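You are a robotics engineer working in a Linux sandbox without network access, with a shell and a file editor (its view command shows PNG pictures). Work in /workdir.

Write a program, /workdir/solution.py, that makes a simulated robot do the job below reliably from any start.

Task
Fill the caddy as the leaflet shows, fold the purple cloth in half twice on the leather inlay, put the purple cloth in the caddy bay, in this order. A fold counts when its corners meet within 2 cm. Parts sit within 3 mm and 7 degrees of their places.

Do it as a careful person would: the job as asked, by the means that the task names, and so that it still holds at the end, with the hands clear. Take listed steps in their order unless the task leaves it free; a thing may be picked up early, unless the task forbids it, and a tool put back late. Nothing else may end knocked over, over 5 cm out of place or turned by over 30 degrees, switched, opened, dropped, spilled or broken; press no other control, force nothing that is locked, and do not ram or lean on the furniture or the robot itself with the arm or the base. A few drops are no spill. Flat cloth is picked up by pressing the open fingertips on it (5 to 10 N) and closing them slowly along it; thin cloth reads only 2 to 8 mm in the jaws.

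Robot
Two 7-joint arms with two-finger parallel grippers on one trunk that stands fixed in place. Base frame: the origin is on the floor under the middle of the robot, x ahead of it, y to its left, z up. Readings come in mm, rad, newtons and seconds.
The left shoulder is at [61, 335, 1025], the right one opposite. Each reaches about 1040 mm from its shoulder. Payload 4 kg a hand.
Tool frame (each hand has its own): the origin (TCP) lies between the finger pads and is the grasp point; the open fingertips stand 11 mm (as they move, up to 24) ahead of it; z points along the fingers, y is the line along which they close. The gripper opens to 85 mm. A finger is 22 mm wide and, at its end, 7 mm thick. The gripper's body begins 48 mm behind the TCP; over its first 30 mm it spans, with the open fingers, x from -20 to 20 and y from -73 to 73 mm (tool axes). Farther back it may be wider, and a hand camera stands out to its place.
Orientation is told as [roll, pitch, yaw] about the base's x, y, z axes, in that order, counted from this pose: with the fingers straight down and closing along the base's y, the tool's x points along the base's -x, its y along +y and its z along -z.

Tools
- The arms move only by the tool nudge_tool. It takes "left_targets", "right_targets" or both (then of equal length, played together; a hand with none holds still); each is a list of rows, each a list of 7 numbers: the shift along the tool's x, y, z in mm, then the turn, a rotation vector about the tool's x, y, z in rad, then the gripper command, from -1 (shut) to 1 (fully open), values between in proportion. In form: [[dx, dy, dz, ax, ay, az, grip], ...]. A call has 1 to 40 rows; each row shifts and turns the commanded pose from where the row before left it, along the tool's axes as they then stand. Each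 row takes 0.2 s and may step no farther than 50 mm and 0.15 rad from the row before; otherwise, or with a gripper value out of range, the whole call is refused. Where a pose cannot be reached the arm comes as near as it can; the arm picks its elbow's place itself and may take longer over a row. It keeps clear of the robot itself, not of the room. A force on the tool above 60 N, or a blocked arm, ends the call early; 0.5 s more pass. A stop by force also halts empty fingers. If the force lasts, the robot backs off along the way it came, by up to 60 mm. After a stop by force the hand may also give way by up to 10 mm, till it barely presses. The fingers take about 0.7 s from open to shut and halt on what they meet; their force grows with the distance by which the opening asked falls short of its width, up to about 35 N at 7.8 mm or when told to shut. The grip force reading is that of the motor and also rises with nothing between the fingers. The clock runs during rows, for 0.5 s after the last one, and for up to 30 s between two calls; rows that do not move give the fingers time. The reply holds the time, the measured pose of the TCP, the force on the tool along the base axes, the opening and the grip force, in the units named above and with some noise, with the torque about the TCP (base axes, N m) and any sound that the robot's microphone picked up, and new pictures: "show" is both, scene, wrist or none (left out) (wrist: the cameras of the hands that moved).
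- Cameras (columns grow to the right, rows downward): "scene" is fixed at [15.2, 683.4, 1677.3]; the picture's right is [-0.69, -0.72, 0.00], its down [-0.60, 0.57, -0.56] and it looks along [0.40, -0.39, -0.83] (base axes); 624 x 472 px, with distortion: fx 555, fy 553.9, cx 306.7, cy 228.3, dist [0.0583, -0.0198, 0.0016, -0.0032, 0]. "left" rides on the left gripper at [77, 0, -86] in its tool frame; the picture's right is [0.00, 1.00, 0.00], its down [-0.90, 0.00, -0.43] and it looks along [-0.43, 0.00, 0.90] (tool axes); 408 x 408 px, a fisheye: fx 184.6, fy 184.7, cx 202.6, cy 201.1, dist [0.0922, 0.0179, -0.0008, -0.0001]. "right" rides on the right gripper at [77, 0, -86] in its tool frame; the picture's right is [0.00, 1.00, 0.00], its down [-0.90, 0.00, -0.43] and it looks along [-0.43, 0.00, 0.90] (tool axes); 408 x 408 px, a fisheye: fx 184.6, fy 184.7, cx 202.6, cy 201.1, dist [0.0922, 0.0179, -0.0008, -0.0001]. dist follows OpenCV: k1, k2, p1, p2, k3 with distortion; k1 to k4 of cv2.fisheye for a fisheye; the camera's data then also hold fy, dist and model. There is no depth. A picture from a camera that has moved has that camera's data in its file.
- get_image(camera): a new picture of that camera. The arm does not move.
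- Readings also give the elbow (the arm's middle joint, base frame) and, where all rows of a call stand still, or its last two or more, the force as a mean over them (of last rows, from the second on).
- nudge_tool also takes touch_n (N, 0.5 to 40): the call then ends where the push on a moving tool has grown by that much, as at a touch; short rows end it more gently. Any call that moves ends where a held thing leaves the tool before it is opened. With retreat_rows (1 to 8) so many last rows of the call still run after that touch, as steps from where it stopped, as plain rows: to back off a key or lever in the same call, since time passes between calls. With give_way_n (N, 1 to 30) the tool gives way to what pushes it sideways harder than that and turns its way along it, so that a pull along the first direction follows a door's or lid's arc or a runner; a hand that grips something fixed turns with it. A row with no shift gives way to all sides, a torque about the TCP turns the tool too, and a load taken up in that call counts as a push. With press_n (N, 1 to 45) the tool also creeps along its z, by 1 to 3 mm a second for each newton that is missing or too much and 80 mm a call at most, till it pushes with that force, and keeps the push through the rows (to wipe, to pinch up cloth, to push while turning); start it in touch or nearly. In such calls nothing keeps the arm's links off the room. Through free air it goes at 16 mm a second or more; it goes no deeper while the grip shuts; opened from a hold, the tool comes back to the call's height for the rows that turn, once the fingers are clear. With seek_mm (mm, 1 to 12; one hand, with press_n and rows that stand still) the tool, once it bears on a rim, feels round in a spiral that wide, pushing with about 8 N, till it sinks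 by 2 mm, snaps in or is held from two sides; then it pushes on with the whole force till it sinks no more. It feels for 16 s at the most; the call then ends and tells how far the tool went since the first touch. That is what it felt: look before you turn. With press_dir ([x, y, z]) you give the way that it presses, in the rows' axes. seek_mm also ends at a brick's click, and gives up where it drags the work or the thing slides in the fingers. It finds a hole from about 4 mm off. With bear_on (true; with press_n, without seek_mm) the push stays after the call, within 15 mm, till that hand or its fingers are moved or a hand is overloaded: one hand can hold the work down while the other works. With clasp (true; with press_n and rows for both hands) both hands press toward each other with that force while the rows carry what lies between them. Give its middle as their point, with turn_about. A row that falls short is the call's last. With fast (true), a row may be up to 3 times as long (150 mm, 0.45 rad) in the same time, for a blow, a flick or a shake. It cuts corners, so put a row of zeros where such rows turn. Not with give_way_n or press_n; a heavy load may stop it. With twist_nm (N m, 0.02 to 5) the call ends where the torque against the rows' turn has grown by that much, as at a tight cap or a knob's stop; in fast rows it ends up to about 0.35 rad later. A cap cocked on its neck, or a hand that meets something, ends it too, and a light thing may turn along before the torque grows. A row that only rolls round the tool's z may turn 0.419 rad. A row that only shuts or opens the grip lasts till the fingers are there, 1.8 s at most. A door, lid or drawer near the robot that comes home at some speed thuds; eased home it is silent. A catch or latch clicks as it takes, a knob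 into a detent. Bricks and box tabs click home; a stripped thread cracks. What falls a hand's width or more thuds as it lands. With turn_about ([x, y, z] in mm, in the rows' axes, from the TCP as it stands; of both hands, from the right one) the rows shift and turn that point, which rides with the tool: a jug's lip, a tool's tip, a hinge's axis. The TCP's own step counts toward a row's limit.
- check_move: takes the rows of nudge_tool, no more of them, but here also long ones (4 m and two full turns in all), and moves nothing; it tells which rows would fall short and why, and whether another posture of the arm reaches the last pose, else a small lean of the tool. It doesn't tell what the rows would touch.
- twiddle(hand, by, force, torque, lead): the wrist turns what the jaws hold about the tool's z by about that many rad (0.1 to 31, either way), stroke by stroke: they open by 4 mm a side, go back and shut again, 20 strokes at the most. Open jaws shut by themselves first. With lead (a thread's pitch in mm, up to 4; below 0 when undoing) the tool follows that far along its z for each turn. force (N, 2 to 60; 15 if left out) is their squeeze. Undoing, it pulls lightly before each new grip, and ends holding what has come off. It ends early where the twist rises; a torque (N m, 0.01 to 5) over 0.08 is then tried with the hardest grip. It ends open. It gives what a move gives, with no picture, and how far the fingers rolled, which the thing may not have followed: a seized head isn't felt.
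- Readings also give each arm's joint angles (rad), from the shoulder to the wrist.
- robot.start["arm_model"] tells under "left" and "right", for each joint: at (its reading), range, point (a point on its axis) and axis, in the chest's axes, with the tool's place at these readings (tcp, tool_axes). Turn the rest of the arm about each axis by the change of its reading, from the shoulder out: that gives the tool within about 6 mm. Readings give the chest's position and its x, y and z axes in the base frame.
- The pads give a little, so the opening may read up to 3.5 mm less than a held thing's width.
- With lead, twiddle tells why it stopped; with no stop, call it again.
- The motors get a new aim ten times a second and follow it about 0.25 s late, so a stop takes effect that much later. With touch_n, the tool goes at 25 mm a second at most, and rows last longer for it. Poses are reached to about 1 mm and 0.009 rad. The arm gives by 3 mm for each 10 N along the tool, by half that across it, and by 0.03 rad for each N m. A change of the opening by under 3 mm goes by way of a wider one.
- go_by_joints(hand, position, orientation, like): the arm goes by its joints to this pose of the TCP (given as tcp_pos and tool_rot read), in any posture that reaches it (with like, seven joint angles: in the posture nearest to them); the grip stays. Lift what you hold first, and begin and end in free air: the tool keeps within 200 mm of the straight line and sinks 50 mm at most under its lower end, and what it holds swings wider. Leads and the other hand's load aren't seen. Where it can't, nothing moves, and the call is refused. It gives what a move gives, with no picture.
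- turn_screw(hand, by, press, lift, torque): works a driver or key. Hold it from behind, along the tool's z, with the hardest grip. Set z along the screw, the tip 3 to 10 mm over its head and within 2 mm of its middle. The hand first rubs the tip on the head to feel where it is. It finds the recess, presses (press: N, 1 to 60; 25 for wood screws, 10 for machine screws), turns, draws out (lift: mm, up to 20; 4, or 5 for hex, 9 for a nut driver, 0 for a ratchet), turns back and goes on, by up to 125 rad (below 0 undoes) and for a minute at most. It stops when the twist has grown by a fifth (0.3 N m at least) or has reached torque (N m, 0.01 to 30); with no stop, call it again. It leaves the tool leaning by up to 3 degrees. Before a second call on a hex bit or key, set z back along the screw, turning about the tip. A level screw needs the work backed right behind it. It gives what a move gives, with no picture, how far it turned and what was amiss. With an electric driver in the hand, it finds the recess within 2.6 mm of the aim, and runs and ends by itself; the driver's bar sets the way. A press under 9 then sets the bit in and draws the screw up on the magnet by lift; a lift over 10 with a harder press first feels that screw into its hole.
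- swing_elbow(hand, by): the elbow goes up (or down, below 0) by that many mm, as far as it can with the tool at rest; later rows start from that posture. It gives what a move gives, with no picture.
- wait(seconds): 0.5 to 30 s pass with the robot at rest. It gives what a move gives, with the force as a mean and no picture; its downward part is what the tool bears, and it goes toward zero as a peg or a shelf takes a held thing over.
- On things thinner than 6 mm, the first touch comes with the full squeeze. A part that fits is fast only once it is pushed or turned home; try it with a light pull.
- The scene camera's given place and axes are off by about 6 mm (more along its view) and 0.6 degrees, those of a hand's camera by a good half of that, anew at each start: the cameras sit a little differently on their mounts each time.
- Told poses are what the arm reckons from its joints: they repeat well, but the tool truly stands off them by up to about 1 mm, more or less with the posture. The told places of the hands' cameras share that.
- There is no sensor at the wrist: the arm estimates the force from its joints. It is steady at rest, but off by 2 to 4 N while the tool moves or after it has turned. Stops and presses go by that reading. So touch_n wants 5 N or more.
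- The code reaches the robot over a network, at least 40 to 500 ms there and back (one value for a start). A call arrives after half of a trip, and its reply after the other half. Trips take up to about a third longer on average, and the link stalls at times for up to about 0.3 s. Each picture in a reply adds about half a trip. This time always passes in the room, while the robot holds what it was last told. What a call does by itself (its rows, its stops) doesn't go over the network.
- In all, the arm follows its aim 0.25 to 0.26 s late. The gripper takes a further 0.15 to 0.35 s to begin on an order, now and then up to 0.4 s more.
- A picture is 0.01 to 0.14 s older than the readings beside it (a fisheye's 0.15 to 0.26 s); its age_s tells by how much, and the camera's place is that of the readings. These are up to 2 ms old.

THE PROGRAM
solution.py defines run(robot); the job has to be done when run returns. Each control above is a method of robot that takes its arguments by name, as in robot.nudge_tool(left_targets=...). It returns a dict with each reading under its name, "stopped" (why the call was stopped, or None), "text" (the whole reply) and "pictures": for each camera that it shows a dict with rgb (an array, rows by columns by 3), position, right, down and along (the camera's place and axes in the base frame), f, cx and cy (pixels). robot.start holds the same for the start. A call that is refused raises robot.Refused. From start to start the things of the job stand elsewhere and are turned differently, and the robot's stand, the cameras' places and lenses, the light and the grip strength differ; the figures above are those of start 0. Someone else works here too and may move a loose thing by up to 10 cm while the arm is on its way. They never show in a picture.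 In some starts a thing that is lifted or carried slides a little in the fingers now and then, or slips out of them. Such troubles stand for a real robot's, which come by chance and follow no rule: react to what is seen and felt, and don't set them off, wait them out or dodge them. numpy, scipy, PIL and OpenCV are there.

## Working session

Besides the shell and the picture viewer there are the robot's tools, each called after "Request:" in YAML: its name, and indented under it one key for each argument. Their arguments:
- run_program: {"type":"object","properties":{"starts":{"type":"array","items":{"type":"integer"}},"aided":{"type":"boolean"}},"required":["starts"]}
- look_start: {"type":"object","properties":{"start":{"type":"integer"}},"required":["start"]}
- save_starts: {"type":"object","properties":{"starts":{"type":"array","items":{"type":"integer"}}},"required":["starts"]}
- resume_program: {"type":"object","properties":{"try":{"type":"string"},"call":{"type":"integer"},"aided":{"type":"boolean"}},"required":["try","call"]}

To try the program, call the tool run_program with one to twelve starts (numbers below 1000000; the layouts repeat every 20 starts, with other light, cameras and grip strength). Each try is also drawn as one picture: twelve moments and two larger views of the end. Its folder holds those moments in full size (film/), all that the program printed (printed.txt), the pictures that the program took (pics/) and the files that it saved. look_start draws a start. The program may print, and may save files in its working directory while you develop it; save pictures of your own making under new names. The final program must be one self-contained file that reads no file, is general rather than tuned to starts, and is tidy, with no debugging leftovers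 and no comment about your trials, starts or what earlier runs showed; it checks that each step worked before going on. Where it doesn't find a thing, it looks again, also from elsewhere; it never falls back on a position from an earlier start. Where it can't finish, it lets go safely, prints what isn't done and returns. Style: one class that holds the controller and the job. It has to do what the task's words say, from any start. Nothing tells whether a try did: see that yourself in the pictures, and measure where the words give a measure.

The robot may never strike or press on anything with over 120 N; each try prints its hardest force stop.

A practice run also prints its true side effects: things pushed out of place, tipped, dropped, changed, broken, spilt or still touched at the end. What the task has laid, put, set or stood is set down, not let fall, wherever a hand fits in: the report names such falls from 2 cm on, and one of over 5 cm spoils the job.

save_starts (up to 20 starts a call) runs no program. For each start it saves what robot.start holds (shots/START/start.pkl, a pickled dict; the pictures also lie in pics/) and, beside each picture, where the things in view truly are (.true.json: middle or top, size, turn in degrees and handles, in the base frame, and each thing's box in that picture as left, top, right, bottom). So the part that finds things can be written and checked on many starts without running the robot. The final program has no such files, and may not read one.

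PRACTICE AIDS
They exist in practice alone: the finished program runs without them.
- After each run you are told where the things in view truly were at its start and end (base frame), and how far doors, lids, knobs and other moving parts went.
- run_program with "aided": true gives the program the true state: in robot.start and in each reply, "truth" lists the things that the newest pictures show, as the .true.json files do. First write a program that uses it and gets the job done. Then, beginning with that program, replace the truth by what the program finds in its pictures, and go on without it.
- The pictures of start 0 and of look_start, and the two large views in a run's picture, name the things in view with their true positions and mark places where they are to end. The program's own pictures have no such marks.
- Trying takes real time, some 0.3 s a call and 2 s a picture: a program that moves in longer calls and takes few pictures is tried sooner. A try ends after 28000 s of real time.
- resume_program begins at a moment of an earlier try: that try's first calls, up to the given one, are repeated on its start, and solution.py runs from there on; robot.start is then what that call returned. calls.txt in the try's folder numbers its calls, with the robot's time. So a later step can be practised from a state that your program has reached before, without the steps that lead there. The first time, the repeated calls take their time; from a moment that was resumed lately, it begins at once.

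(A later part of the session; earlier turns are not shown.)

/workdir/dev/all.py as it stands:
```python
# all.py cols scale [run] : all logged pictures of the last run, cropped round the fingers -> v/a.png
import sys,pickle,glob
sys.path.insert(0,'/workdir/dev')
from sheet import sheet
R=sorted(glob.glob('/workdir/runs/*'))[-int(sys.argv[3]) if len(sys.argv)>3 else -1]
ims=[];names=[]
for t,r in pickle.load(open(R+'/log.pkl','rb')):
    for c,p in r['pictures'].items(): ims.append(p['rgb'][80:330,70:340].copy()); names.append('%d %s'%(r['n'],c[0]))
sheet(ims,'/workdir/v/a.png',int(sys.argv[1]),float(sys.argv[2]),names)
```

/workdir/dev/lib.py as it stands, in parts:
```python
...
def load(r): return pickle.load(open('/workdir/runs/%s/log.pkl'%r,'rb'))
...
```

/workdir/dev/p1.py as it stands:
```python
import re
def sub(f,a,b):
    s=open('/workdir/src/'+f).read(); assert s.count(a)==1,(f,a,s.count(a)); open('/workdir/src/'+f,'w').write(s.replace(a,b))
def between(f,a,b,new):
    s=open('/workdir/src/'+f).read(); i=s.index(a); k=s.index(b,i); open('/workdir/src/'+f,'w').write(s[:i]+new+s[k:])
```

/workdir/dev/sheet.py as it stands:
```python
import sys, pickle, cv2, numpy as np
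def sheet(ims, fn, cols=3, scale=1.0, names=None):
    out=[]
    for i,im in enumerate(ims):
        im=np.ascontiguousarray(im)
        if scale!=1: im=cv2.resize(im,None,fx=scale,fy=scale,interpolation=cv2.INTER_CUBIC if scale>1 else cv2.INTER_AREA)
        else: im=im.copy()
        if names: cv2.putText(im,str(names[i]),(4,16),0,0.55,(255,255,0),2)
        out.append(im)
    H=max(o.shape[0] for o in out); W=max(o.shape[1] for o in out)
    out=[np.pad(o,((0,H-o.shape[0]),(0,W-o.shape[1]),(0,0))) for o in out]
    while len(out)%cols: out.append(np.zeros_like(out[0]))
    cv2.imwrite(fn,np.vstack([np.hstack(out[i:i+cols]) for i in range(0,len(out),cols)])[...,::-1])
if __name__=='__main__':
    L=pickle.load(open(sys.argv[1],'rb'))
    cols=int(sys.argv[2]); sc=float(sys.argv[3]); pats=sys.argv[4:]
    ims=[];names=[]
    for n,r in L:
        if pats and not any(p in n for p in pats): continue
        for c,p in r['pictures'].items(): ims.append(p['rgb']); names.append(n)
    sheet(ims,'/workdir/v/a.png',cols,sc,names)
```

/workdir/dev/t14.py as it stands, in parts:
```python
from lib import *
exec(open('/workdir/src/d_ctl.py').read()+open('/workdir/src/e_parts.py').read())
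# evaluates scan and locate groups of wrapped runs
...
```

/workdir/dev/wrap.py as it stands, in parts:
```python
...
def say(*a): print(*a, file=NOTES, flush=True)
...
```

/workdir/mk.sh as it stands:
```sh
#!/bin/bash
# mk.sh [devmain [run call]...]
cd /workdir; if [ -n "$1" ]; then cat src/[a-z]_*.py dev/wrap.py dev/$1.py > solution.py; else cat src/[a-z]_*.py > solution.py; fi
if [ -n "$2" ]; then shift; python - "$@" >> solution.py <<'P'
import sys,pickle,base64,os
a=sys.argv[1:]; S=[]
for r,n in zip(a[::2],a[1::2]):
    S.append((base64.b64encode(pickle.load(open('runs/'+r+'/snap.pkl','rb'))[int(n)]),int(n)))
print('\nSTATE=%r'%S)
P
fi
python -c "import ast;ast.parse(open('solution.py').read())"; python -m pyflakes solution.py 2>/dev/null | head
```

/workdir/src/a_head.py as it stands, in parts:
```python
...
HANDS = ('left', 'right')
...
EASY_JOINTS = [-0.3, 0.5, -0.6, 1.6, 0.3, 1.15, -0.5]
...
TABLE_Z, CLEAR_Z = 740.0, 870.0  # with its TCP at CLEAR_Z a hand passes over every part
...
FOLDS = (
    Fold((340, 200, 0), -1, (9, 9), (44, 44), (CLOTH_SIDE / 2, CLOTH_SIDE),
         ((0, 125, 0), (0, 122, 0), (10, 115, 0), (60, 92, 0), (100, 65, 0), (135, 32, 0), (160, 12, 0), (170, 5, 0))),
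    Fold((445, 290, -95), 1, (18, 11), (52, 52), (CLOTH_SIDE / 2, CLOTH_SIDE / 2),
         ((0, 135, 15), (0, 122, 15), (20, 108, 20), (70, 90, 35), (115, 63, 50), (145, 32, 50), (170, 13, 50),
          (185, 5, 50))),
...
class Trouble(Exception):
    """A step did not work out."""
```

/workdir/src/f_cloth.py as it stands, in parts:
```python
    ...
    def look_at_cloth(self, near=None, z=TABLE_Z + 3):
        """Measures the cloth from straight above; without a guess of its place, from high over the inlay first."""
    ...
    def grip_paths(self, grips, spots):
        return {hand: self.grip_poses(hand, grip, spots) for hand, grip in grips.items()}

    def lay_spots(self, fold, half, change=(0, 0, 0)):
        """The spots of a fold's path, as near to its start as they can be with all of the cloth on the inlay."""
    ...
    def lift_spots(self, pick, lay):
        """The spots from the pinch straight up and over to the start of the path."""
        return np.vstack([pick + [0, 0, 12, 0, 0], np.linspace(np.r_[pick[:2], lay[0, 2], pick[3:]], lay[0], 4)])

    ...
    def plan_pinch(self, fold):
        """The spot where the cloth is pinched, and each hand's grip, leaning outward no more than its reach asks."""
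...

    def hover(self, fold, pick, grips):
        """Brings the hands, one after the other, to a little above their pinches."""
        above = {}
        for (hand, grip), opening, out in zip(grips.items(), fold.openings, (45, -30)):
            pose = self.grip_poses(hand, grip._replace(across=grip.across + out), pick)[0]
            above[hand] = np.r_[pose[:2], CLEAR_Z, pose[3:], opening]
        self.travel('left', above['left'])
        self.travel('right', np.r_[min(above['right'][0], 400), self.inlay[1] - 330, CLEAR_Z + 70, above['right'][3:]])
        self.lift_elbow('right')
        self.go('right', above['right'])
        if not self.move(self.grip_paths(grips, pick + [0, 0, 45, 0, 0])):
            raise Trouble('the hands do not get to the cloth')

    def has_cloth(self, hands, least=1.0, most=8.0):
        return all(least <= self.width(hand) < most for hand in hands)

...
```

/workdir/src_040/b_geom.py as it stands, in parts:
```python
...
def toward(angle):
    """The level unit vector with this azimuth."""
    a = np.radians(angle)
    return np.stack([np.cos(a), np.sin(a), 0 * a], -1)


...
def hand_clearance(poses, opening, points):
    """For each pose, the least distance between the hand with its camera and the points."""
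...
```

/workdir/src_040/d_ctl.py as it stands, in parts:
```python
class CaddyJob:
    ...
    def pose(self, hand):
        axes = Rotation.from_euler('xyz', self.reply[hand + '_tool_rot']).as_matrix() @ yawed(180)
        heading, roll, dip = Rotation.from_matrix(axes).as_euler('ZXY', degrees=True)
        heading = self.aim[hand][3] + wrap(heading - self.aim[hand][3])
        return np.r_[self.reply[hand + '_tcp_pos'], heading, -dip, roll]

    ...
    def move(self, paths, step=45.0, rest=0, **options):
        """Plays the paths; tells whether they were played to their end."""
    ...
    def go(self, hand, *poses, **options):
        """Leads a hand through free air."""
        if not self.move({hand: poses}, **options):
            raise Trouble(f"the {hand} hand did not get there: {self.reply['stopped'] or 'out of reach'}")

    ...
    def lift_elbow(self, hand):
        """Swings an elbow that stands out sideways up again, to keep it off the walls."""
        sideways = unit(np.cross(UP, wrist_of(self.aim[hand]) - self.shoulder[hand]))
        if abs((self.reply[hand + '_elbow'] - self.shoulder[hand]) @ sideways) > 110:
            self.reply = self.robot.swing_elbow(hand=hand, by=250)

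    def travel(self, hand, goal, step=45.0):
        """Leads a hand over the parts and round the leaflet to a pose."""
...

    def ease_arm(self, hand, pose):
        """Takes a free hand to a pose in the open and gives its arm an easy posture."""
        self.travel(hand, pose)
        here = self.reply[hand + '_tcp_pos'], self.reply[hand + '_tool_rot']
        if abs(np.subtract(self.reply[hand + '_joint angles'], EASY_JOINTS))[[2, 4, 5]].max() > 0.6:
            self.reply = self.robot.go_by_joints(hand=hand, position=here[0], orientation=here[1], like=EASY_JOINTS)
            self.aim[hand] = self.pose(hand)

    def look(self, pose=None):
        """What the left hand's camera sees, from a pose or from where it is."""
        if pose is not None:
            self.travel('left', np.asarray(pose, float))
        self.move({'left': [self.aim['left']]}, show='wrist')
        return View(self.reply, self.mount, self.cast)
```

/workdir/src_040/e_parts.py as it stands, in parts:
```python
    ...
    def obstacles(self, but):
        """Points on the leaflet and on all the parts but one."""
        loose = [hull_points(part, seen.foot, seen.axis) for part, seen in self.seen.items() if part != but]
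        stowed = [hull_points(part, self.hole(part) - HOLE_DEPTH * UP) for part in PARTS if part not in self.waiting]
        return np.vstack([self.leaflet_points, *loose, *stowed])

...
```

```bash
cd /workdir && python - <<'E'
import pickle,glob,numpy as np
np.set_printoptions(suppress=True,precision=2,linewidth=200)
for R in sorted(glob.glob('runs/040_*')+glob.glob('runs/046_*')):
    print(R)
    for t,r in pickle.load(open(R+'/log.pkl','rb')):
        if 'fold_cloth' in t and t.startswith('move/fold'):
            print('  ',r['n'],t[:20],'L',r['left_tcp_pos'],r['left_elbow'],np.array(r['left_joint angles']),'R',r['right_tcp_pos'],r['right_elbow'],np.array(r['right_joint angles'])[[2,4,5]])
E
grep -H "  lay" runs/046*/notes.txt | cut -c1-150
```

```text
runs/040_start152
   175 move/fold_cloth/<lam L [438.3, 216.3, 814.8] [305.0, 432.9, 1351.0] [-0.37  0.69 -0.76  2.01  0.5   0.62  0.99] R [416.7, -23.1, 814.5] [326.9, -276.9, 1345.8] [-0.61  0.48  0.59]
   199 move/fold_cloth/<lam L [501.7, 158.7, 814.7] [330.1, 221.0, 1328.9] [ 0.4   0.76  0.09  1.54 -0.11  1.01 -0.13] R [403.9, 171.9, 815.1] [316.0, -98.0, 1265.2] [-0.61  0.76  1.09]
   217 move/fold_cloth/<lam L [502.2, 150.2, 814.6] [332.8, 222.0, 1326.0] [ 0.4   0.77  0.07  1.52 -0.1   1.03 -0.17] R [405.4, 161.8, 814.9] [320.9, -107.9, 1268.1] [-0.64  0.79  1.07]
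   235 move/fold_cloth/<lam L [502.1, 147.3, 814.7] [334.1, 222.8, 1326.1] [ 0.39  0.77  0.05  1.52 -0.09  1.03 -0.19] R [407.2, 157.5, 815.4] [326.0, -113.1, 1268.2] [-0.67  0.82  1.07]
runs/040_start153
   171 move/fold_cloth/<lam L [568.4, 248.7, 814.8] [346.1, 367.1, 1331.0] [-0.11  0.76 -0.27  1.59  0.01  0.8   1.5 ] R [562.7, 5.3, 814.3] [374.9, -236.0, 1288.1] [-0.39  0.2   0.88]
   190 move/fold_cloth/<lam L [570.1, 155.6, 814.3] [368.0, 214.9, 1287.9] [ 0.37  0.89  0.13  1.25 -0.14  1.18 -0.1 ] R [471.4, 167.1, 814.8] [230.9, -32.0, 1266.9] [ 0.26 -0.07  0.99]
   208 move/fold_cloth/<lam L [576.7, 152.1, 815.1] [388.9, 267.2, 1280.0] [ 0.21  0.92 -0.21  1.21  0.14  1.2  -0.3 ] R [479.7, 162.4, 814.4] [351.1, -113.0, 1237.1] [-0.66  0.8   1.16]
runs/040_start155
   261 move/fold_cloth/<lam L [568.0, 397.9, 815.0] [322.0, 493.9, 1310.1] [-0.54  0.83 -0.52  1.53  0.26  0.9   1.59] R [561.8, 156.7, 814.9] [369.9, -124.9, 1221.8] [-0.32  0.18  1.1 ]
   283 move/fold_cloth/<lam L [552.2, 240.5, 814.3] [366.0, 303.0, 1313.1] [ 0.11  0.82 -0.09  1.42  0.04  1.07 -0.2 ] R [450.9, 240.3, 815.3] [296.0, -45.0, 1224.9] [-0.46  0.71  1.14]
   303 move/fold_cloth/<lam L [554.6, 231.4, 815.4] [366.9, 293.9, 1310.0] [ 0.13  0.83 -0.08  1.4   0.04  1.09 -0.17] R [456.0, 235.8, 815.6] [290.1, -41.1, 1227.0] [-0.39  0.65  1.14]
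runs/040_start159
   182 move/fold_cloth/<lam L [383.4, 251.4, 814.8] [252.1, 409.9, 1390.8] [-0.36  0.52 -0.59  2.26  0.34  0.39  0.8 ] R [455.2, 22.4, 815.1] [325.0, -212.9, 1330.1] [-0.32  0.09  0.75]
   207 move/fold_cloth/<lam L [503.3, 206.7, 815.5] [332.0, 251.0, 1335.8] [ 0.3   0.74  0.1   1.59 -0.13  0.99 -0.15] R [405.7, 205.4, 816.1] [317.0, -83.0, 1248.1] [-0.64  0.79  1.12]
runs/046_start201
   184 move/fold_cloth/<lam L [420.3, 346.4, 814.5] [247.9, 487.0, 1367.1] [-0.67  0.63 -0.67  2.08  0.36  0.59  1.38] R [416.4, 105.8, 815.2] [281.2, -141.9, 1329.1] [-0.15 -0.02  0.7 ]
   208 move/fold_cloth/<lam L [501.6, 205.2, 815.1] [350.0, 323.9, 1329.0] [ 0.04  0.77 -0.33  1.59  0.2   0.99 -0.47] R [405.4, 200.9, 815.8] [305.2, -80.9, 1260.0] [-0.55  0.71  1.06]
   221 move/fold_cloth/<lam L [501.1, 205.2, 815.3] [351.0, 323.0, 1328.9] [ 0.04  0.77 -0.33  1.58  0.2   0.99 -0.47] R [405.0, 201.6, 815.1] [305.0, -79.1, 1257.9] [-0.55  0.71  1.07]
   234 move/fold_cloth/<lam L [502.0, 205.0, 814.8] [350.9, 326.0, 1328.0] [ 0.04  0.77 -0.34  1.59  0.2   0.99 -0.47] R [404.8, 201.1, 815.8] [270.0, -63.9, 1274.0] [-0.3   0.47  1.  ]
   247 move/fold_cloth/<lam L [501.5, 205.2, 814.7] [350.8, 326.2, 1328.0] [ 0.04  0.77 -0.34  1.59  0.21  0.99 -0.48] R [405.3, 200.6, 814.7] [263.1, -60.0, 1275.9] [-0.25  0.43  0.98]
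   260 move/fold_cloth/<lam L [501.5, 205.6, 814.6] [350.9, 324.0, 1329.0] [ 0.04  0.77 -0.33  1.59  0.2   0.99 -0.47] R [405.5, 201.3, 815.3] [313.0, -82.8, 1254.0] [-0.6   0.75  1.09]
runs/046_start202
   179 move/fold_cloth/<lam L [501.7, 193.2, 814.9] [332.9, 396.9, 1338.0] [-0.22  0.74 -0.61  1.8   0.36  0.69  1.07] R [495.8, -46.9, 815.2] [334.1, -263.1, 1337.2] [-0.35  0.13  0.68]
runs/046_start203
   183 move/fold_cloth/<lam L [519.2, 347.5, 813.9] [302.1, 520.9, 1310.9] [-0.64  0.83 -0.8   1.74  0.54  0.83  1.24] R [516.3, 105.9, 815.6] [328.8, -139.0, 1286.0] [-0.13 -0.04  0.89]
   207 move/fold_cloth/<lam L [504.4, 207.9, 814.7] [345.1, 300.9, 1333.1] [ 0.12  0.75 -0.18  1.58  0.08  0.98 -0.38] R [400.6, 201.5, 815.6] [262.1, -61.9, 1278.1] [-0.27  0.45  0.98]
runs/046_start204
   204 move/fold_cloth/<lam L [507.9, 320.0, 814.9] [298.0, 397.0, 1365.2] [-0.25  0.63 -0.23  1.86 -0.06  0.62  1.42] R [573.4, 86.1, 814.5] [390.0, -178.9, 1237.9] [-0.39  0.19  1.1 ]
   225 move/fold_cloth/<lam L [501.4, 204.1, 815.0] [338.9, 280.0, 1335.9] [ 0.2   0.74 -0.07  1.59  0.    0.98 -0.29] R [405.0, 201.5, 815.4] [247.2, -52.0, 1278.9] [-0.14  0.33  0.97]
   238 move/fold_cloth/<lam L [502.0, 203.7, 814.4] [339.9, 278.2, 1335.0] [ 0.2   0.74 -0.07  1.58 -0.01  0.99 -0.29] R [404.5, 201.3, 815.4] [305.1, -79.9, 1258.9] [-0.55  0.7   1.07]
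   251 move/fold_cloth/<lam L [501.3, 204.1, 815.3] [338.0, 276.9, 1335.9] [ 0.21  0.74 -0.06  1.59 -0.01  0.98 -0.28] R [403.9, 200.9, 814.6] [310.9, -82.9, 1254.0] [-0.6   0.74  1.09]
   262 move/fold_cloth/<lam L [501.7, 204.4, 814.8] [339.2, 277.9, 1335.9] [ 0.2   0.74 -0.06  1.59 -0.02  0.98 -0.28] R [404.6, 200.7, 814.9] [315.0, -83.9, 1252.0] [-0.62  0.77  1.1 ]
   273 move/fold_cloth/<lam L [502.1, 204.2, 814.8] [338.0, 276.0, 1336.1] [ 0.21  0.74 -0.05  1.59 -0.02  0.97 -0.28] R [405.0, 200.8, 814.2] [318.3, -85.1, 1250.0] [-0.65  0.8   1.11]
runs/046_start205
   175 move/fold_cloth/<lam L [571.9, 243.6, 814.0] [352.0, 397.0, 1320.0] [-0.21  0.8  -0.45  1.57  0.2   0.81  1.29] R [580.2, 2.8, 814.9] [390.0, -248.1, 1273.1] [-0.47  0.28  0.94]
   196 move/fold_cloth/<lam L [511.1, 206.7, 814.9] [349.8, 303.1, 1328.1] [ 0.11  0.77 -0.2   1.55  0.1   1.   -0.37] R [414.1, 202.3, 814.9] [321.9, -86.1, 1246.0] [-0.65  0.8   1.12]
   207 move/fold_cloth/<lam L [512.4, 206.2, 814.4] [350.9, 301.9, 1328.2] [ 0.12  0.77 -0.2   1.55  0.1   1.   -0.37] R [414.2, 201.9, 814.1] [327.0, -87.0, 1240.9] [-0.69  0.83  1.14]
   218 move/fold_cloth/<lam L [512.0, 206.9, 814.9] [350.2, 302.9, 1328.1] [ 0.11  0.77 -0.2   1.55  0.1   1.   -0.38] R [414.3, 202.3, 814.0] [331.2, -88.8, 1239.0] [-0.71  0.85  1.15]
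   230 move/fold_cloth/<lam L [511.9, 205.7, 815.1] [350.0, 304.0, 1328.0] [ 0.11  0.77 -0.21  1.55  0.1   1.   -0.38] R [414.6, 202.5, 815.4] [311.9, -80.9, 1251.9] [-0.58  0.73  1.09]
   241 move/fold_cloth/<lam L [511.5, 205.5, 814.9] [350.1, 303.0, 1328.0] [ 0.11  0.77 -0.2   1.55  0.1   1.   -0.37] R [414.6, 201.8, 814.2] [319.0, -83.9, 1248.1] [-0.62  0.77  1.11]
runs/046_start206
   179 move/fold_cloth/<lam L [478.7, 369.4, 815.2] [278.0, 481.1, 1352.0] [-0.58  0.69 -0.54  1.86  0.25  0.72  1.61] R [457.7, 129.1, 815.0] [303.1, -130.0, 1304.0] [-0.17  0.02  0.8 ]
   202 move/fold_cloth/<lam L [504.6, 239.5, 815.0] [343.9, 329.1, 1334.9] [ 0.02  0.74 -0.23  1.61  0.12  0.97 -0.36] R [405.0, 232.7, 815.9] [299.9, -58.1, 1239.0] [-0.55  0.69  1.13]
runs/046_start201/notes.txt:  lay 183 [590. 200.   0.] lean [10, 10] half 116
runs/046_start201/notes.txt:  lay 207 [445. 290. -95.] lean [10, 10] half 44
runs/046_start201/notes.txt:  lay 220 [445. 290. -95.] lean [10, 10] half 44
runs/046_start201/notes.txt:  lay 233 [445. 290. -95.] lean [10, 10] half 44
runs/046_start201/notes.txt:  lay 246 [445. 290. -95.] lean [10, 10] half 44
runs/046_start201/notes.txt:  lay 259 [445. 290. -95.] lean [10, 10] half 44
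runs/046_start202/notes.txt:  lay 178 [590.  173.9   0. ] lean [10, 10] half 116
runs/046_start203/notes.txt:  lay 182 [590. 200.   0.] lean [10, 10] half 117
runs/046_start203/notes.txt:  lay 206 [445. 290. -95.] lean [10, 10] half 48
runs/046_start204/notes.txt:  lay 203 [590. 200.   0.] lean [10, 10] half 117
runs/046_start204/notes.txt:  lay 224 [445. 290. -95.] lean [10, 10] half 44
runs/046_start204/notes.txt:  lay 237 [445. 290. -95.] lean [10, 10] half 44
runs/046_start204/notes.txt:  lay 250 [445. 290. -95.] lean [10, 10] half 44
runs/046_start204/notes.txt:  lay 261 [445. 290. -95.] lean [10, 10] half 44
runs/046_start204/notes.txt:  lay 272 [445. 290. -95.] lean [10, 10] half 44
runs/046_start205/notes.txt:  lay 174 [599. 200.   0.] lean [10, 10] half 116
runs/046_start205/notes.txt:  lay 195 [471.7 290.  -95. ] lean [10, 10] half 44
runs/046_start205/notes.txt:  lay 206 [472. 290. -95.] lean [10, 10] half 45
runs/046_start205/notes.txt:  lay 217 [471.9 290.  -95. ] lean [10, 10] half 44
runs/046_start205/notes.txt:  lay 229 [472.2 290.  -95. ] lean [10, 10] half 45
runs/046_start205/notes.txt:  lay 240 [471.9 290.  -95. ] lean [10, 10] half 44
runs/046_start206/notes.txt:  lay 178 [590.  233.3   0. ] lean [10, 10] half 116
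runs/046_start206/notes.txt:  lay 201 [445.  305.4 -95. ] lean [10, 10] half 45
```

```bash
cd /workdir && cat > /tmp/e.py <<'E'
exec(open('/workdir/dev/p1.py').read())
between('d_ctl.py','    def ease_arm(','    def look(','''    def ease_arm(self, hand, pose, leeway=0.6):
        """Takes a free hand to a pose in the open and gives its arm an easy posture, with the elbow a little out."""
        self.travel(hand, pose)
        here = self.reply[hand + '_tcp_pos'], self.reply[hand + '_tool_rot']
        if (abs(np.subtract(self.reply[hand + '_joint angles'], EASY_JOINTS))[[2, 4, 5]] > leeway).any():
            self.reply = self.robot.go_by_joints(hand=hand, position=here[0], orientation=here[1], like=EASY_JOINTS)
            self.aim[hand] = self.pose(hand)

''')
sub('f_cloth.py',"        self.travel('left', above['left'])\n","        self.ease_arm('left', above['left'], leeway=(0.35, 1, 1))\n")
E
python /tmp/e.py && ./mk.sh m17 040_start153 184 040_start155 276 040_start152 192 040_start159 200
```

```text
(no output)
```

Request:
resume_program:
  try: "040_start153"
  call: 184
  aided: true

```text
start 153: the program ran to its end; ended at 384 s after 4 calls; force stops 0; side effects: none; picture: runs/058_start153/film.png
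truly, at the start (base frame, mm): silver dip jar middle [680.0, -125.0, 769.0], turned -64.0 degrees; polish bottle middle [631.0, 55.0, 781.0], turned 125.0 degrees; rinse bottle middle [483.0, -107.0, 781.0], turned -26.0 degrees; rouge stick middle [540.0, 14.0, 770.0], turned -177.0 degrees; swab tube middle [478.0, -269.0, 772.0], turned -116.0 degrees; wax stick middle [524.0, -43.0, 770.0], turned -87.0 degrees; dusting brush middle [588.0, -163.0, 780.0], turned 57.0 degrees; purple cloth middle [572.0, 129.0, 740.0], its own corners [[444.0, 259.0, 741.0], [439.0, 10.0, 741.0], [692.0, 3.0, 741.0], [696.0, 252.0, 742.0]], 100% lying open; leather inlay top [570.0, 130.0, 740.0], turned -90.0 degrees; caddy bay top [508.0, 420.0, 745.0], turned -90.0 degrees; caddy middle [565.0, 420.0, 754.0], turned -90.0 degrees; grey goods tray middle [565.0, -145.0, 745.0], turned -90.0 degrees; silver care set leaflet middle [897.0, 182.0, 873.0], turned -75.0 degrees
truly, at the end (base frame, mm): silver dip jar middle [689.0, 481.0, 770.0], turned -29.0 degrees; polish bottle middle [692.0, 417.0, 785.0], turned 68.0 degrees; rinse bottle middle [691.0, 358.0, 782.0], turned -37.0 degrees; rouge stick middle [630.0, 486.0, 774.0], turned 127.0 degrees; swab tube middle [631.0, 439.0, 777.0], turned -141.0 degrees; wax stick middle [631.0, 393.0, 775.0], turned -56.0 degrees; dusting brush middle [630.0, 350.0, 781.0], turned 26.0 degrees; purple cloth middle [529.0, 157.0, 742.0], its own corners [[484.0, 292.0, 742.0], [452.0, 45.0, 741.0], [455.0, 43.0, 741.0], [493.0, 289.0, 741.0]], 54% lying open; leather inlay top [570.0, 130.0, 740.0], turned -90.0 degrees; caddy bay top [508.0, 420.0, 745.0], turned -90.0 degrees; silver care set leaflet middle [897.0, 182.0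, 873.0], turned -75.0 degrees; caddy middle [565.0, 420.0, 754.0], turned -90.0 degrees; grey goods tray middle [565.0, -145.0, 745.0], turned -90.0 degrees
     ~~~~^^^
  File "solution.py", line 1361, in main
    pick,grips=j.plan_pinch(fold._replace(insets=(IN_L,IN_R))); j.hover(fold,pick,grips); lay=j.plan_lay(fold,pick,grips); show('start')
                                                                ~~~~~~~^^^^^^^^^^^^^^^^^
  File "solution.py", line 1115, in hover
    self.go('right', above['right'])
    ~~~~~~~^^^^^^^^^^^^^^^^^^^^^^^^^
  File "solution.py", line 671, in go
    raise Trouble(f"the {hand} hand did not get there: {self.reply['stopped'] or 'out of reach'}")
<run_path>.Trouble: the right hand did not get there: out of reach
```

```bash
cd /workdir; cat $(ls -d runs/* | tail -1)/notes.txt | cut -c1-260
```

```text
   joints left 186 [0.347, 0.965, 0.093, 0.895, -0.094, 1.464, -0.094]
   STOP 188 384.3 nudge_tool ight hand out of reach, approached as far as the arm can: row 8 (row 8: the arm would meet the other arm; short by 20.0 mm and 0.0 rad)
right joints allow a turn about the tool's z of: [5.76, -0.175]
 [621.4, 140.6, 870.2]
Traceback (most recent call last):
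  File "solution.py", line 1316, in run
    try: main(j)
         ~~~~^^^
  File "solution.py", line 1361, in main
    pick,grips=j.plan_pinch(fold._replace(insets=(IN_L,IN_R))); j.hover(fold,pick,grips); lay=j.plan_lay(fold,pick,grips); show('start')
                                                                ~~~~~~~^^^^^^^^^^^^^^^^^
  File "solution.py", line 1115, in hover
    self.go('right', above['right'])
    ~~~~~~~^^^^^^^^^^^^^^^^^^^^^^^^^
  File "solution.py", line 671, in go
    raise Trouble(f"the {hand} hand did not get there: {self.reply['stopped'] or 'out of reach'}")
<run_path>.Trouble: the right hand did not get there: out of reach

end 188 384.3 elbow 90.19999999999999 186
```

```bash
cd /workdir && cat > /tmp/e.py <<'E'
exec(open('/workdir/dev/p1.py').read())
between('d_ctl.py','    def ease_arm(','    def look(','''    def ease_arm(self, hand, pose):
        """Takes a free hand to a pose in the open and gives its arm an easy posture."""
        self.travel(hand, pose)
        here = self.reply[hand + '_tcp_pos'], self.reply[hand + '_tool_rot']
        if abs(np.subtract(self.reply[hand + '_joint angles'], EASY_JOINTS))[[2, 4, 5]].max() > 0.6:
            self.reply = self.robot.go_by_joints(hand=hand, position=here[0], orientation=here[1], like=EASY_JOINTS)
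            self.aim[hand] = self.pose(hand)

''')
between('f_cloth.py','    def hover(','    def has_cloth','''    def hover(self, fold, pick, grips):
        """Brings the hands to a little above their pinches; the right one comes in low, under the left arm."""
        near = self.grip_paths(grips, pick + [0, 0, 45, 0, 0])
        left, right = (np.r_[near[hand][0], opening] for hand, opening in zip(HANDS, fold.openings))
        apart = np.r_[25 * toward(pick[3] + 90), 0, 0, 0, 0]
        self.travel('left', np.r_[(left + apart)[:2], CLEAR_Z, left[3:]])
        self.travel('right', np.r_[min(right[0], 400), self.inlay[1] - 330, CLEAR_Z, right[3:]])
        self.lift_elbow('right')
        self.go('right', np.r_[(right[:2] + self.aim['right'][:2]) / 2, right[2:]], right - apart)
        if not self.move(near):
            raise Trouble('the hands do not get to the cloth')

''')
E
python /tmp/e.py
cat > dev/m18.py <<'E'
def main(j):
    j.look_at_cloth(); fold=FOLDS[0]
    pick,grips=j.plan_pinch(fold); j.hover(fold,pick,grips); obstacles=j.obstacles(None)
    say(j.reply['left_elbow'],j.reply['right_elbow'])
    for change in product((0,30,60),(0,-30),(0,-8,8)):
        lay = j.lay_spots(fold, abs(grips['left'].across), change)
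        paths = j.grip_paths(grips, np.vstack([pick, j.lift_spots(pick, lay)[1:], lay[1:]]))
        rows,_=j.rows(paths,150,.4)
        t=j.robot.check_move(**{hand + '_targets': rows[hand] for hand in paths})['text']
        say(change,lay[0],[round(hand_clearance(path, 24, obstacles).min()) for path in paths.values()],len(rows['left']),t[:260].replace('\n',' '))
E
./mk.sh m18 040_start153 161
```

```text
(no output)
```

Request:
resume_program:
  try: "040_start153"
  call: 161
  aided: true

```text
start 153: the program ran to its end; ended at 336 s after 26 calls; force stops 0; side effects: none; picture: runs/059_start153/film.png
truly, at the start (base frame, mm): silver dip jar middle [680.0, -125.0, 769.0], turned -64.0 degrees; polish bottle middle [631.0, 55.0, 781.0], turned 125.0 degrees; rinse bottle middle [483.0, -107.0, 781.0], turned -26.0 degrees; rouge stick middle [540.0, 14.0, 770.0], turned -177.0 degrees; swab tube middle [478.0, -269.0, 772.0], turned -116.0 degrees; wax stick middle [524.0, -43.0, 770.0], turned -87.0 degrees; dusting brush middle [588.0, -163.0, 780.0], turned 57.0 degrees; purple cloth middle [572.0, 129.0, 740.0], its own corners [[444.0, 259.0, 741.0], [439.0, 10.0, 741.0], [692.0, 3.0, 741.0], [696.0, 252.0, 742.0]], 100% lying open; leather inlay top [570.0, 130.0, 740.0], turned -90.0 degrees; caddy bay top [508.0, 420.0, 745.0], turned -90.0 degrees; caddy middle [565.0, 420.0, 754.0], turned -90.0 degrees; grey goods tray middle [565.0, -145.0, 745.0], turned -90.0 degrees; silver care set leaflet middle [897.0, 182.0, 873.0], turned -75.0 degrees
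truly, at the end (base frame, mm): polish bottle middle [692.0, 417.0, 785.0], turned 68.0 degrees; rinse bottle middle [691.0, 358.0, 782.0], turned -37.0 degrees; rouge stick middle [630.0, 486.0, 774.0], turned 127.0 degrees; swab tube middle [631.0, 439.0, 777.0], turned -141.0 degrees; wax stick middle [631.0, 393.0, 775.0], turned -56.0 degrees; dusting brush middle [630.0, 350.0, 781.0], turned 26.0 degrees; purple cloth middle [572.0, 129.0, 740.0], its own corners [[444.0, 259.0, 741.0], [439.0, 10.0, 741.0], [692.0, 3.0, 741.0], [696.0, 252.0, 742.0]], 100% lying open; leather inlay top [570.0, 130.0, 740.0], turned -90.0 degrees; caddy bay top [508.0, 420.0, 745.0], turned -90.0 degrees; grey goods tray middle [565.0, -145.0, 745.0], turned -90.0 degrees; caddy middle [565.0, 420.0, 754.0], turned -90.0 degrees; silver care set leaflet middle [897.0, 182.0, 873.0], turned -75.0 degrees
```

```bash
cd /workdir; cat $(ls -d runs/* | tail -1)/notes.txt | cut -c1-330
```

```text
cloth 165 size [258 257] flat [567.8 131. ]
[346.9, 368.9, 1330.0] [373.1, -232.1, 1288.1]
(0, 0, 0) [356.  169.8 866.    0.    0. ] [26, 206] 12 every row is in reach
(0, 0, -8) [375.4 175.9 866.   -8.    0. ] [32, 206] 12 every row is in reach
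(0, 0, 8) [375.4 145.1 866.    8.    0. ] [30, 203] 12 every row is in reach
(0, -30, 0) [356.  169.8 866.    0.    0. ] [26, 206] 12 every row is in reach
(0, -30, -8) [375.4 170.  866.   -8.    0. ] [38, 206] 12 every row is in reach
(0, -30, 8) [375.4 145.1 866.    8.    0. ] [30, 203] 12 every row is in reach
(30, 0, 0) [370.  169.8 866.    0.    0. ] [14, 206] 12 every row is in reach
(30, 0, -8) [375.4 175.9 866.   -8.    0. ] [32, 206] 12 every row is in reach
(30, 0, 8) [375.4 145.1 866.    8.    0. ] [30, 203] 12 every row is in reach
(30, -30, 0) [370.  169.8 866.    0.    0. ] [14, 206] 12 every row is in reach
(30, -30, -8) [375.4 170.  866.   -8.    0. ] [38, 206] 12 every row is in reach
(30, -30, 8) [375.4 145.1 866.    8.    0. ] [30, 203] 12 every row is in reach
(60, 0, 0) [400.  169.8 866.    0.    0. ] [5, 192] 12 every row is in reach
(60, 0, -8) [400.  175.9 866.   -8.    0. ] [29, 206] 12 every row is in reach
(60, 0, 8) [400.  145.1 866.    8.    0. ] [6, 181] 12 every row is in reach
(60, -30, 0) [400.  169.8 866.    0.    0. ] [5, 192] 12 every row is in reach
(60, -30, -8) [400. 170. 866.  -8.   0.] [35, 206] 12 every row is in reach
(60, -30, 8) [400.  145.1 866.    8.    0. ] [6, 181] 12 every row is in reach
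end 187 333.9 elbow 254.0 166
```

```bash
cd /workdir && ./mk.sh m17 040_start153 184 040_start155 276 040_start152 192 040_start159 200
```

```text
(no output)
```

Request:
resume_program:
  try: "040_start159"
  call: 200
  aided: true

```text
start 159: the program ran to its end; ended at 481 s after 37 calls; force stops 0; side effects: none; picture: runs/060_start159/film.png
truly, at the start (base frame, mm): silver dip jar middle [360.0, -97.0, 769.0], turned -25.0 degrees; polish bottle middle [574.0, -7.0, 780.0], turned -80.0 degrees; rinse bottle middle [409.0, 58.0, 778.0], turned 100.0 degrees; rouge stick middle [506.0, 36.0, 770.0], turned 169.0 degrees; swab tube middle [417.0, -243.0, 772.0], turned -116.0 degrees; wax stick middle [484.0, -121.0, 774.0], turned 159.0 degrees; dusting brush middle [380.0, -19.0, 776.0], turned 82.0 degrees; purple cloth middle [427.0, 141.0, 740.0], its own corners [[263.0, 223.0, 741.0], [341.0, -14.0, 741.0], [581.0, 62.0, 741.0], [504.0, 298.0, 742.0]], 100% lying open; leather inlay top [420.0, 180.0, 740.0], turned -90.0 degrees; caddy bay top [359.0, 470.0, 745.0], turned -90.0 degrees; grey goods tray middle [415.0, -95.0, 745.0], turned -90.0 degrees; caddy middle [415.0, 470.0, 754.0], turned -90.0 degrees; silver care set leaflet middle [732.0, 180.0, 873.0], turned -85.0 degrees
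truly, at the end (base frame, mm): polish bottle middle [541.0, 467.0, 785.0], turned -136.0 degrees; rinse bottle middle [541.0, 408.0, 782.0], turned 103.0 degrees; rouge stick middle [481.0, 537.0, 774.0], turned 168.0 degrees; swab tube middle [481.0, 488.0, 777.0], turned -142.0 degrees; wax stick middle [481.0, 443.0, 775.0], turned 179.0 degrees; dusting brush middle [482.0, 400.0, 781.0], turned 154.0 degrees; purple cloth middle [439.0, 151.0, 744.0], its own corners [[368.0, 218.0, 741.0], [398.0, 208.0, 741.0], [408.0, 218.0, 741.0], [382.0, 220.0, 741.0]], 30% lying open; leather inlay top [420.0, 180.0, 740.0], turned -90.0 degrees; caddy bay top [359.0, 470.0, 745.0], turned -90.0 degrees; grey goods tray middle [415.0, -95.0, 745.0], turned -90.0 degrees; caddy middle [415.0, 470.0, 754.0], turned -90.0 degrees; silver care set leaflet middle [732.0, 180.0, 873.0], turned -85.0 degrees
```

```bash
cd /workdir; cat $(ls -d runs/* | tail -1)/notes.txt | cut -c1-260; python dev/all.py 6 1.0
```

```text
  lay 206 [445. 290. -95.] lean [10, 10] half 46
   start 207 w 50.0 50.0 along [-124 -120  128  124] across [-27 -20   9  -6] z [1 0 0 0] spread 255
tips [array([ 0.3, 93.1, -0.7]), array([-3.2, 17.2,  0.1])]
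   shifted 217 w 50.0 50.0 along [-124 -118  123  122] across [-26 -19  13   0] z [2 1 1 1] spread 250
  rub 223 w [2.7, 2.7]
   pinch 224 w 2.7 2.7 along [-103 -101  109  106] across [-29 -21  18   7] z [2 1 1 1] spread 217
   hang 226 w 2.7 2.7 along [-20 -13  -2  16] across [-21  -8  15   9] z [27 22 21 27] spread 47
   laid 228 w 2.7 2.7 along [-105 -108 -109  -98] across [-26 -13  13   4] z [1 1 1 1] spread 39
   joints right 235 [-1.206, 0.136, -0.71, 1.71, 0.01, 1.171, 0.504]
cloth 237 size [151 134] SPREAD 40 (c3 c0 c1 c2) along [-4 -1  8 -3] across [ -7 -21   9  19] z [1 1 1 1]
end 237 480.7 elbow 90.10000000000002 236
```

View /workdir/v/a.png

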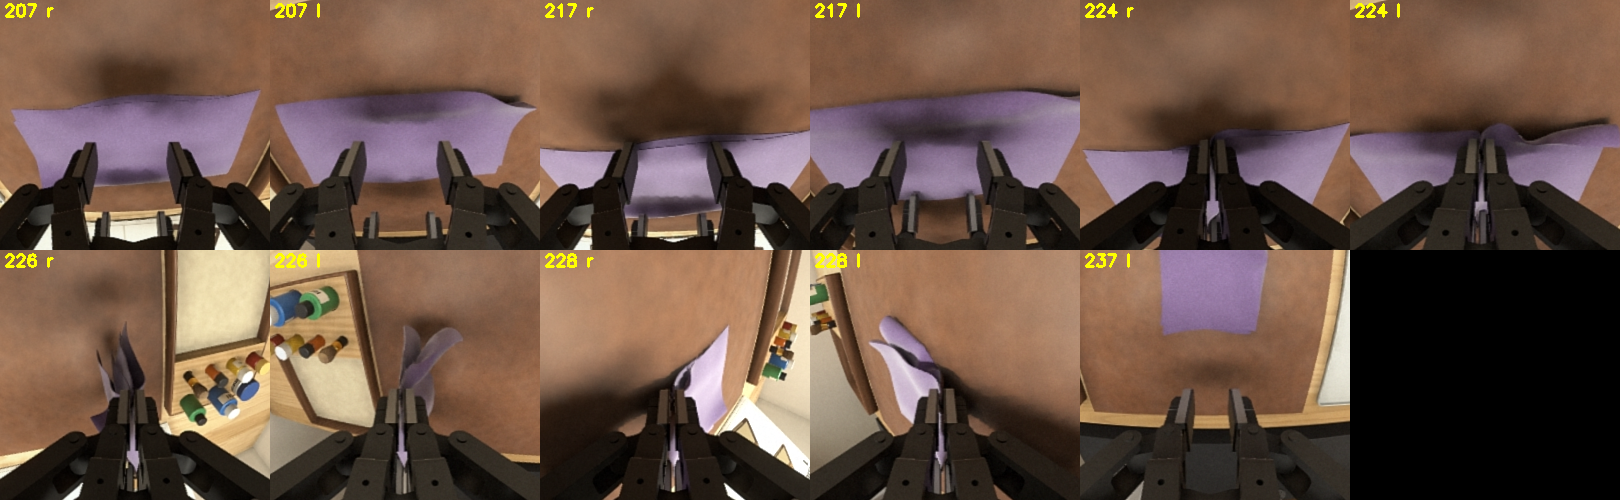

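```bash
cd /workdir && grep -H "strip top" runs/0[3-5]*/notes.txt | cut -c1-150 | awk -F: '{if($1!=p)print; p=$1}' | tail -20; ls dev; head -c 1500 runs/046_start203/notes.txt >/dev/null; grep -l "pk " runs/*/notes.txt
```

```text
runs/046_start201/notes.txt:cloth 201 size [134 253] strip top-bottom L [-2 -2  2] R [ 3 -1  1] len 249 at [507. 206.]
runs/046_start203/notes.txt:cloth 200 size [136 265] strip top-bottom L [ 21 -11   1] R [  3 -11   1] len 249 at [502. 214.]
runs/046_start204/notes.txt:cloth 218 size [134 255] strip top-bottom L [-5 -1  2] R [ 3 -1  1] len 250 at [509. 204.]
runs/046_start205/notes.txt:cloth 190 size [135 255] strip top-bottom L [-1 -3  2] R [ 3 -2  1] len 249 at [516. 208.]
runs/046_start206/notes.txt:cloth 195 size [134 259] strip top-bottom L [ 9 -4  2] R [ 3 -3  1] len 248 at [508. 242.]
runs/049_start201/notes.txt:strip top-bottom L [-2 -2  2] R [ 3 -1  1] len 249 at [507. 206.]
runs/050_start205/notes.txt:strip top-bottom L [-1 -3  2] R [ 3 -2  1] len 249 at [516. 208.]
runs/051_start204/notes.txt:strip top-bottom L [-5 -1  2] R [ 3 -1  1] len 250 at [509. 204.]
all.py
base.py
base2.py
cam.py
cl.py
cn.sh
e1.py
e10.py
e11.py
e12.py
e13.py
e14.py
e15.py
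e16.py
e17.py
e18.py
e19.py
e2.py
e20.py
e21.py
e22.py
e23.py
e3.py
e4.py
e5.py
e6.py
e7.py
e8.py
e9.py
ed.py
h1.py
hs.py
lib.py
m0.py
m1.py
m10.py
m11.py
m12.py
m13.py
m14.py
m15.py
m16.py
m17.py
m18.py
m2.py
m3.py
m4.py
m5.py
m6.py
m7.py
m8.py
m9.py
p1.py
pick.py
shape.py
sheet.py
show.py
slides.py
t1.py
t10.py
t11.py
t12.py
t13.py
t14.py
t15.py
t16.py
t17.py
t18.py
t19.py
t2.py
t20.py
t21.py
t22.py
t23.py
t24.py
t25.py
t26.py
t27.py
t28.py
t29.py
t3.py
t4.py
t5.py
t6.py
t7.py
t8.py
t9.py
wrap.py
runs/047_start203/notes.txt
runs/049_start201/notes.txt
runs/050_start205/notes.txt
runs/051_start204/notes.txt
```

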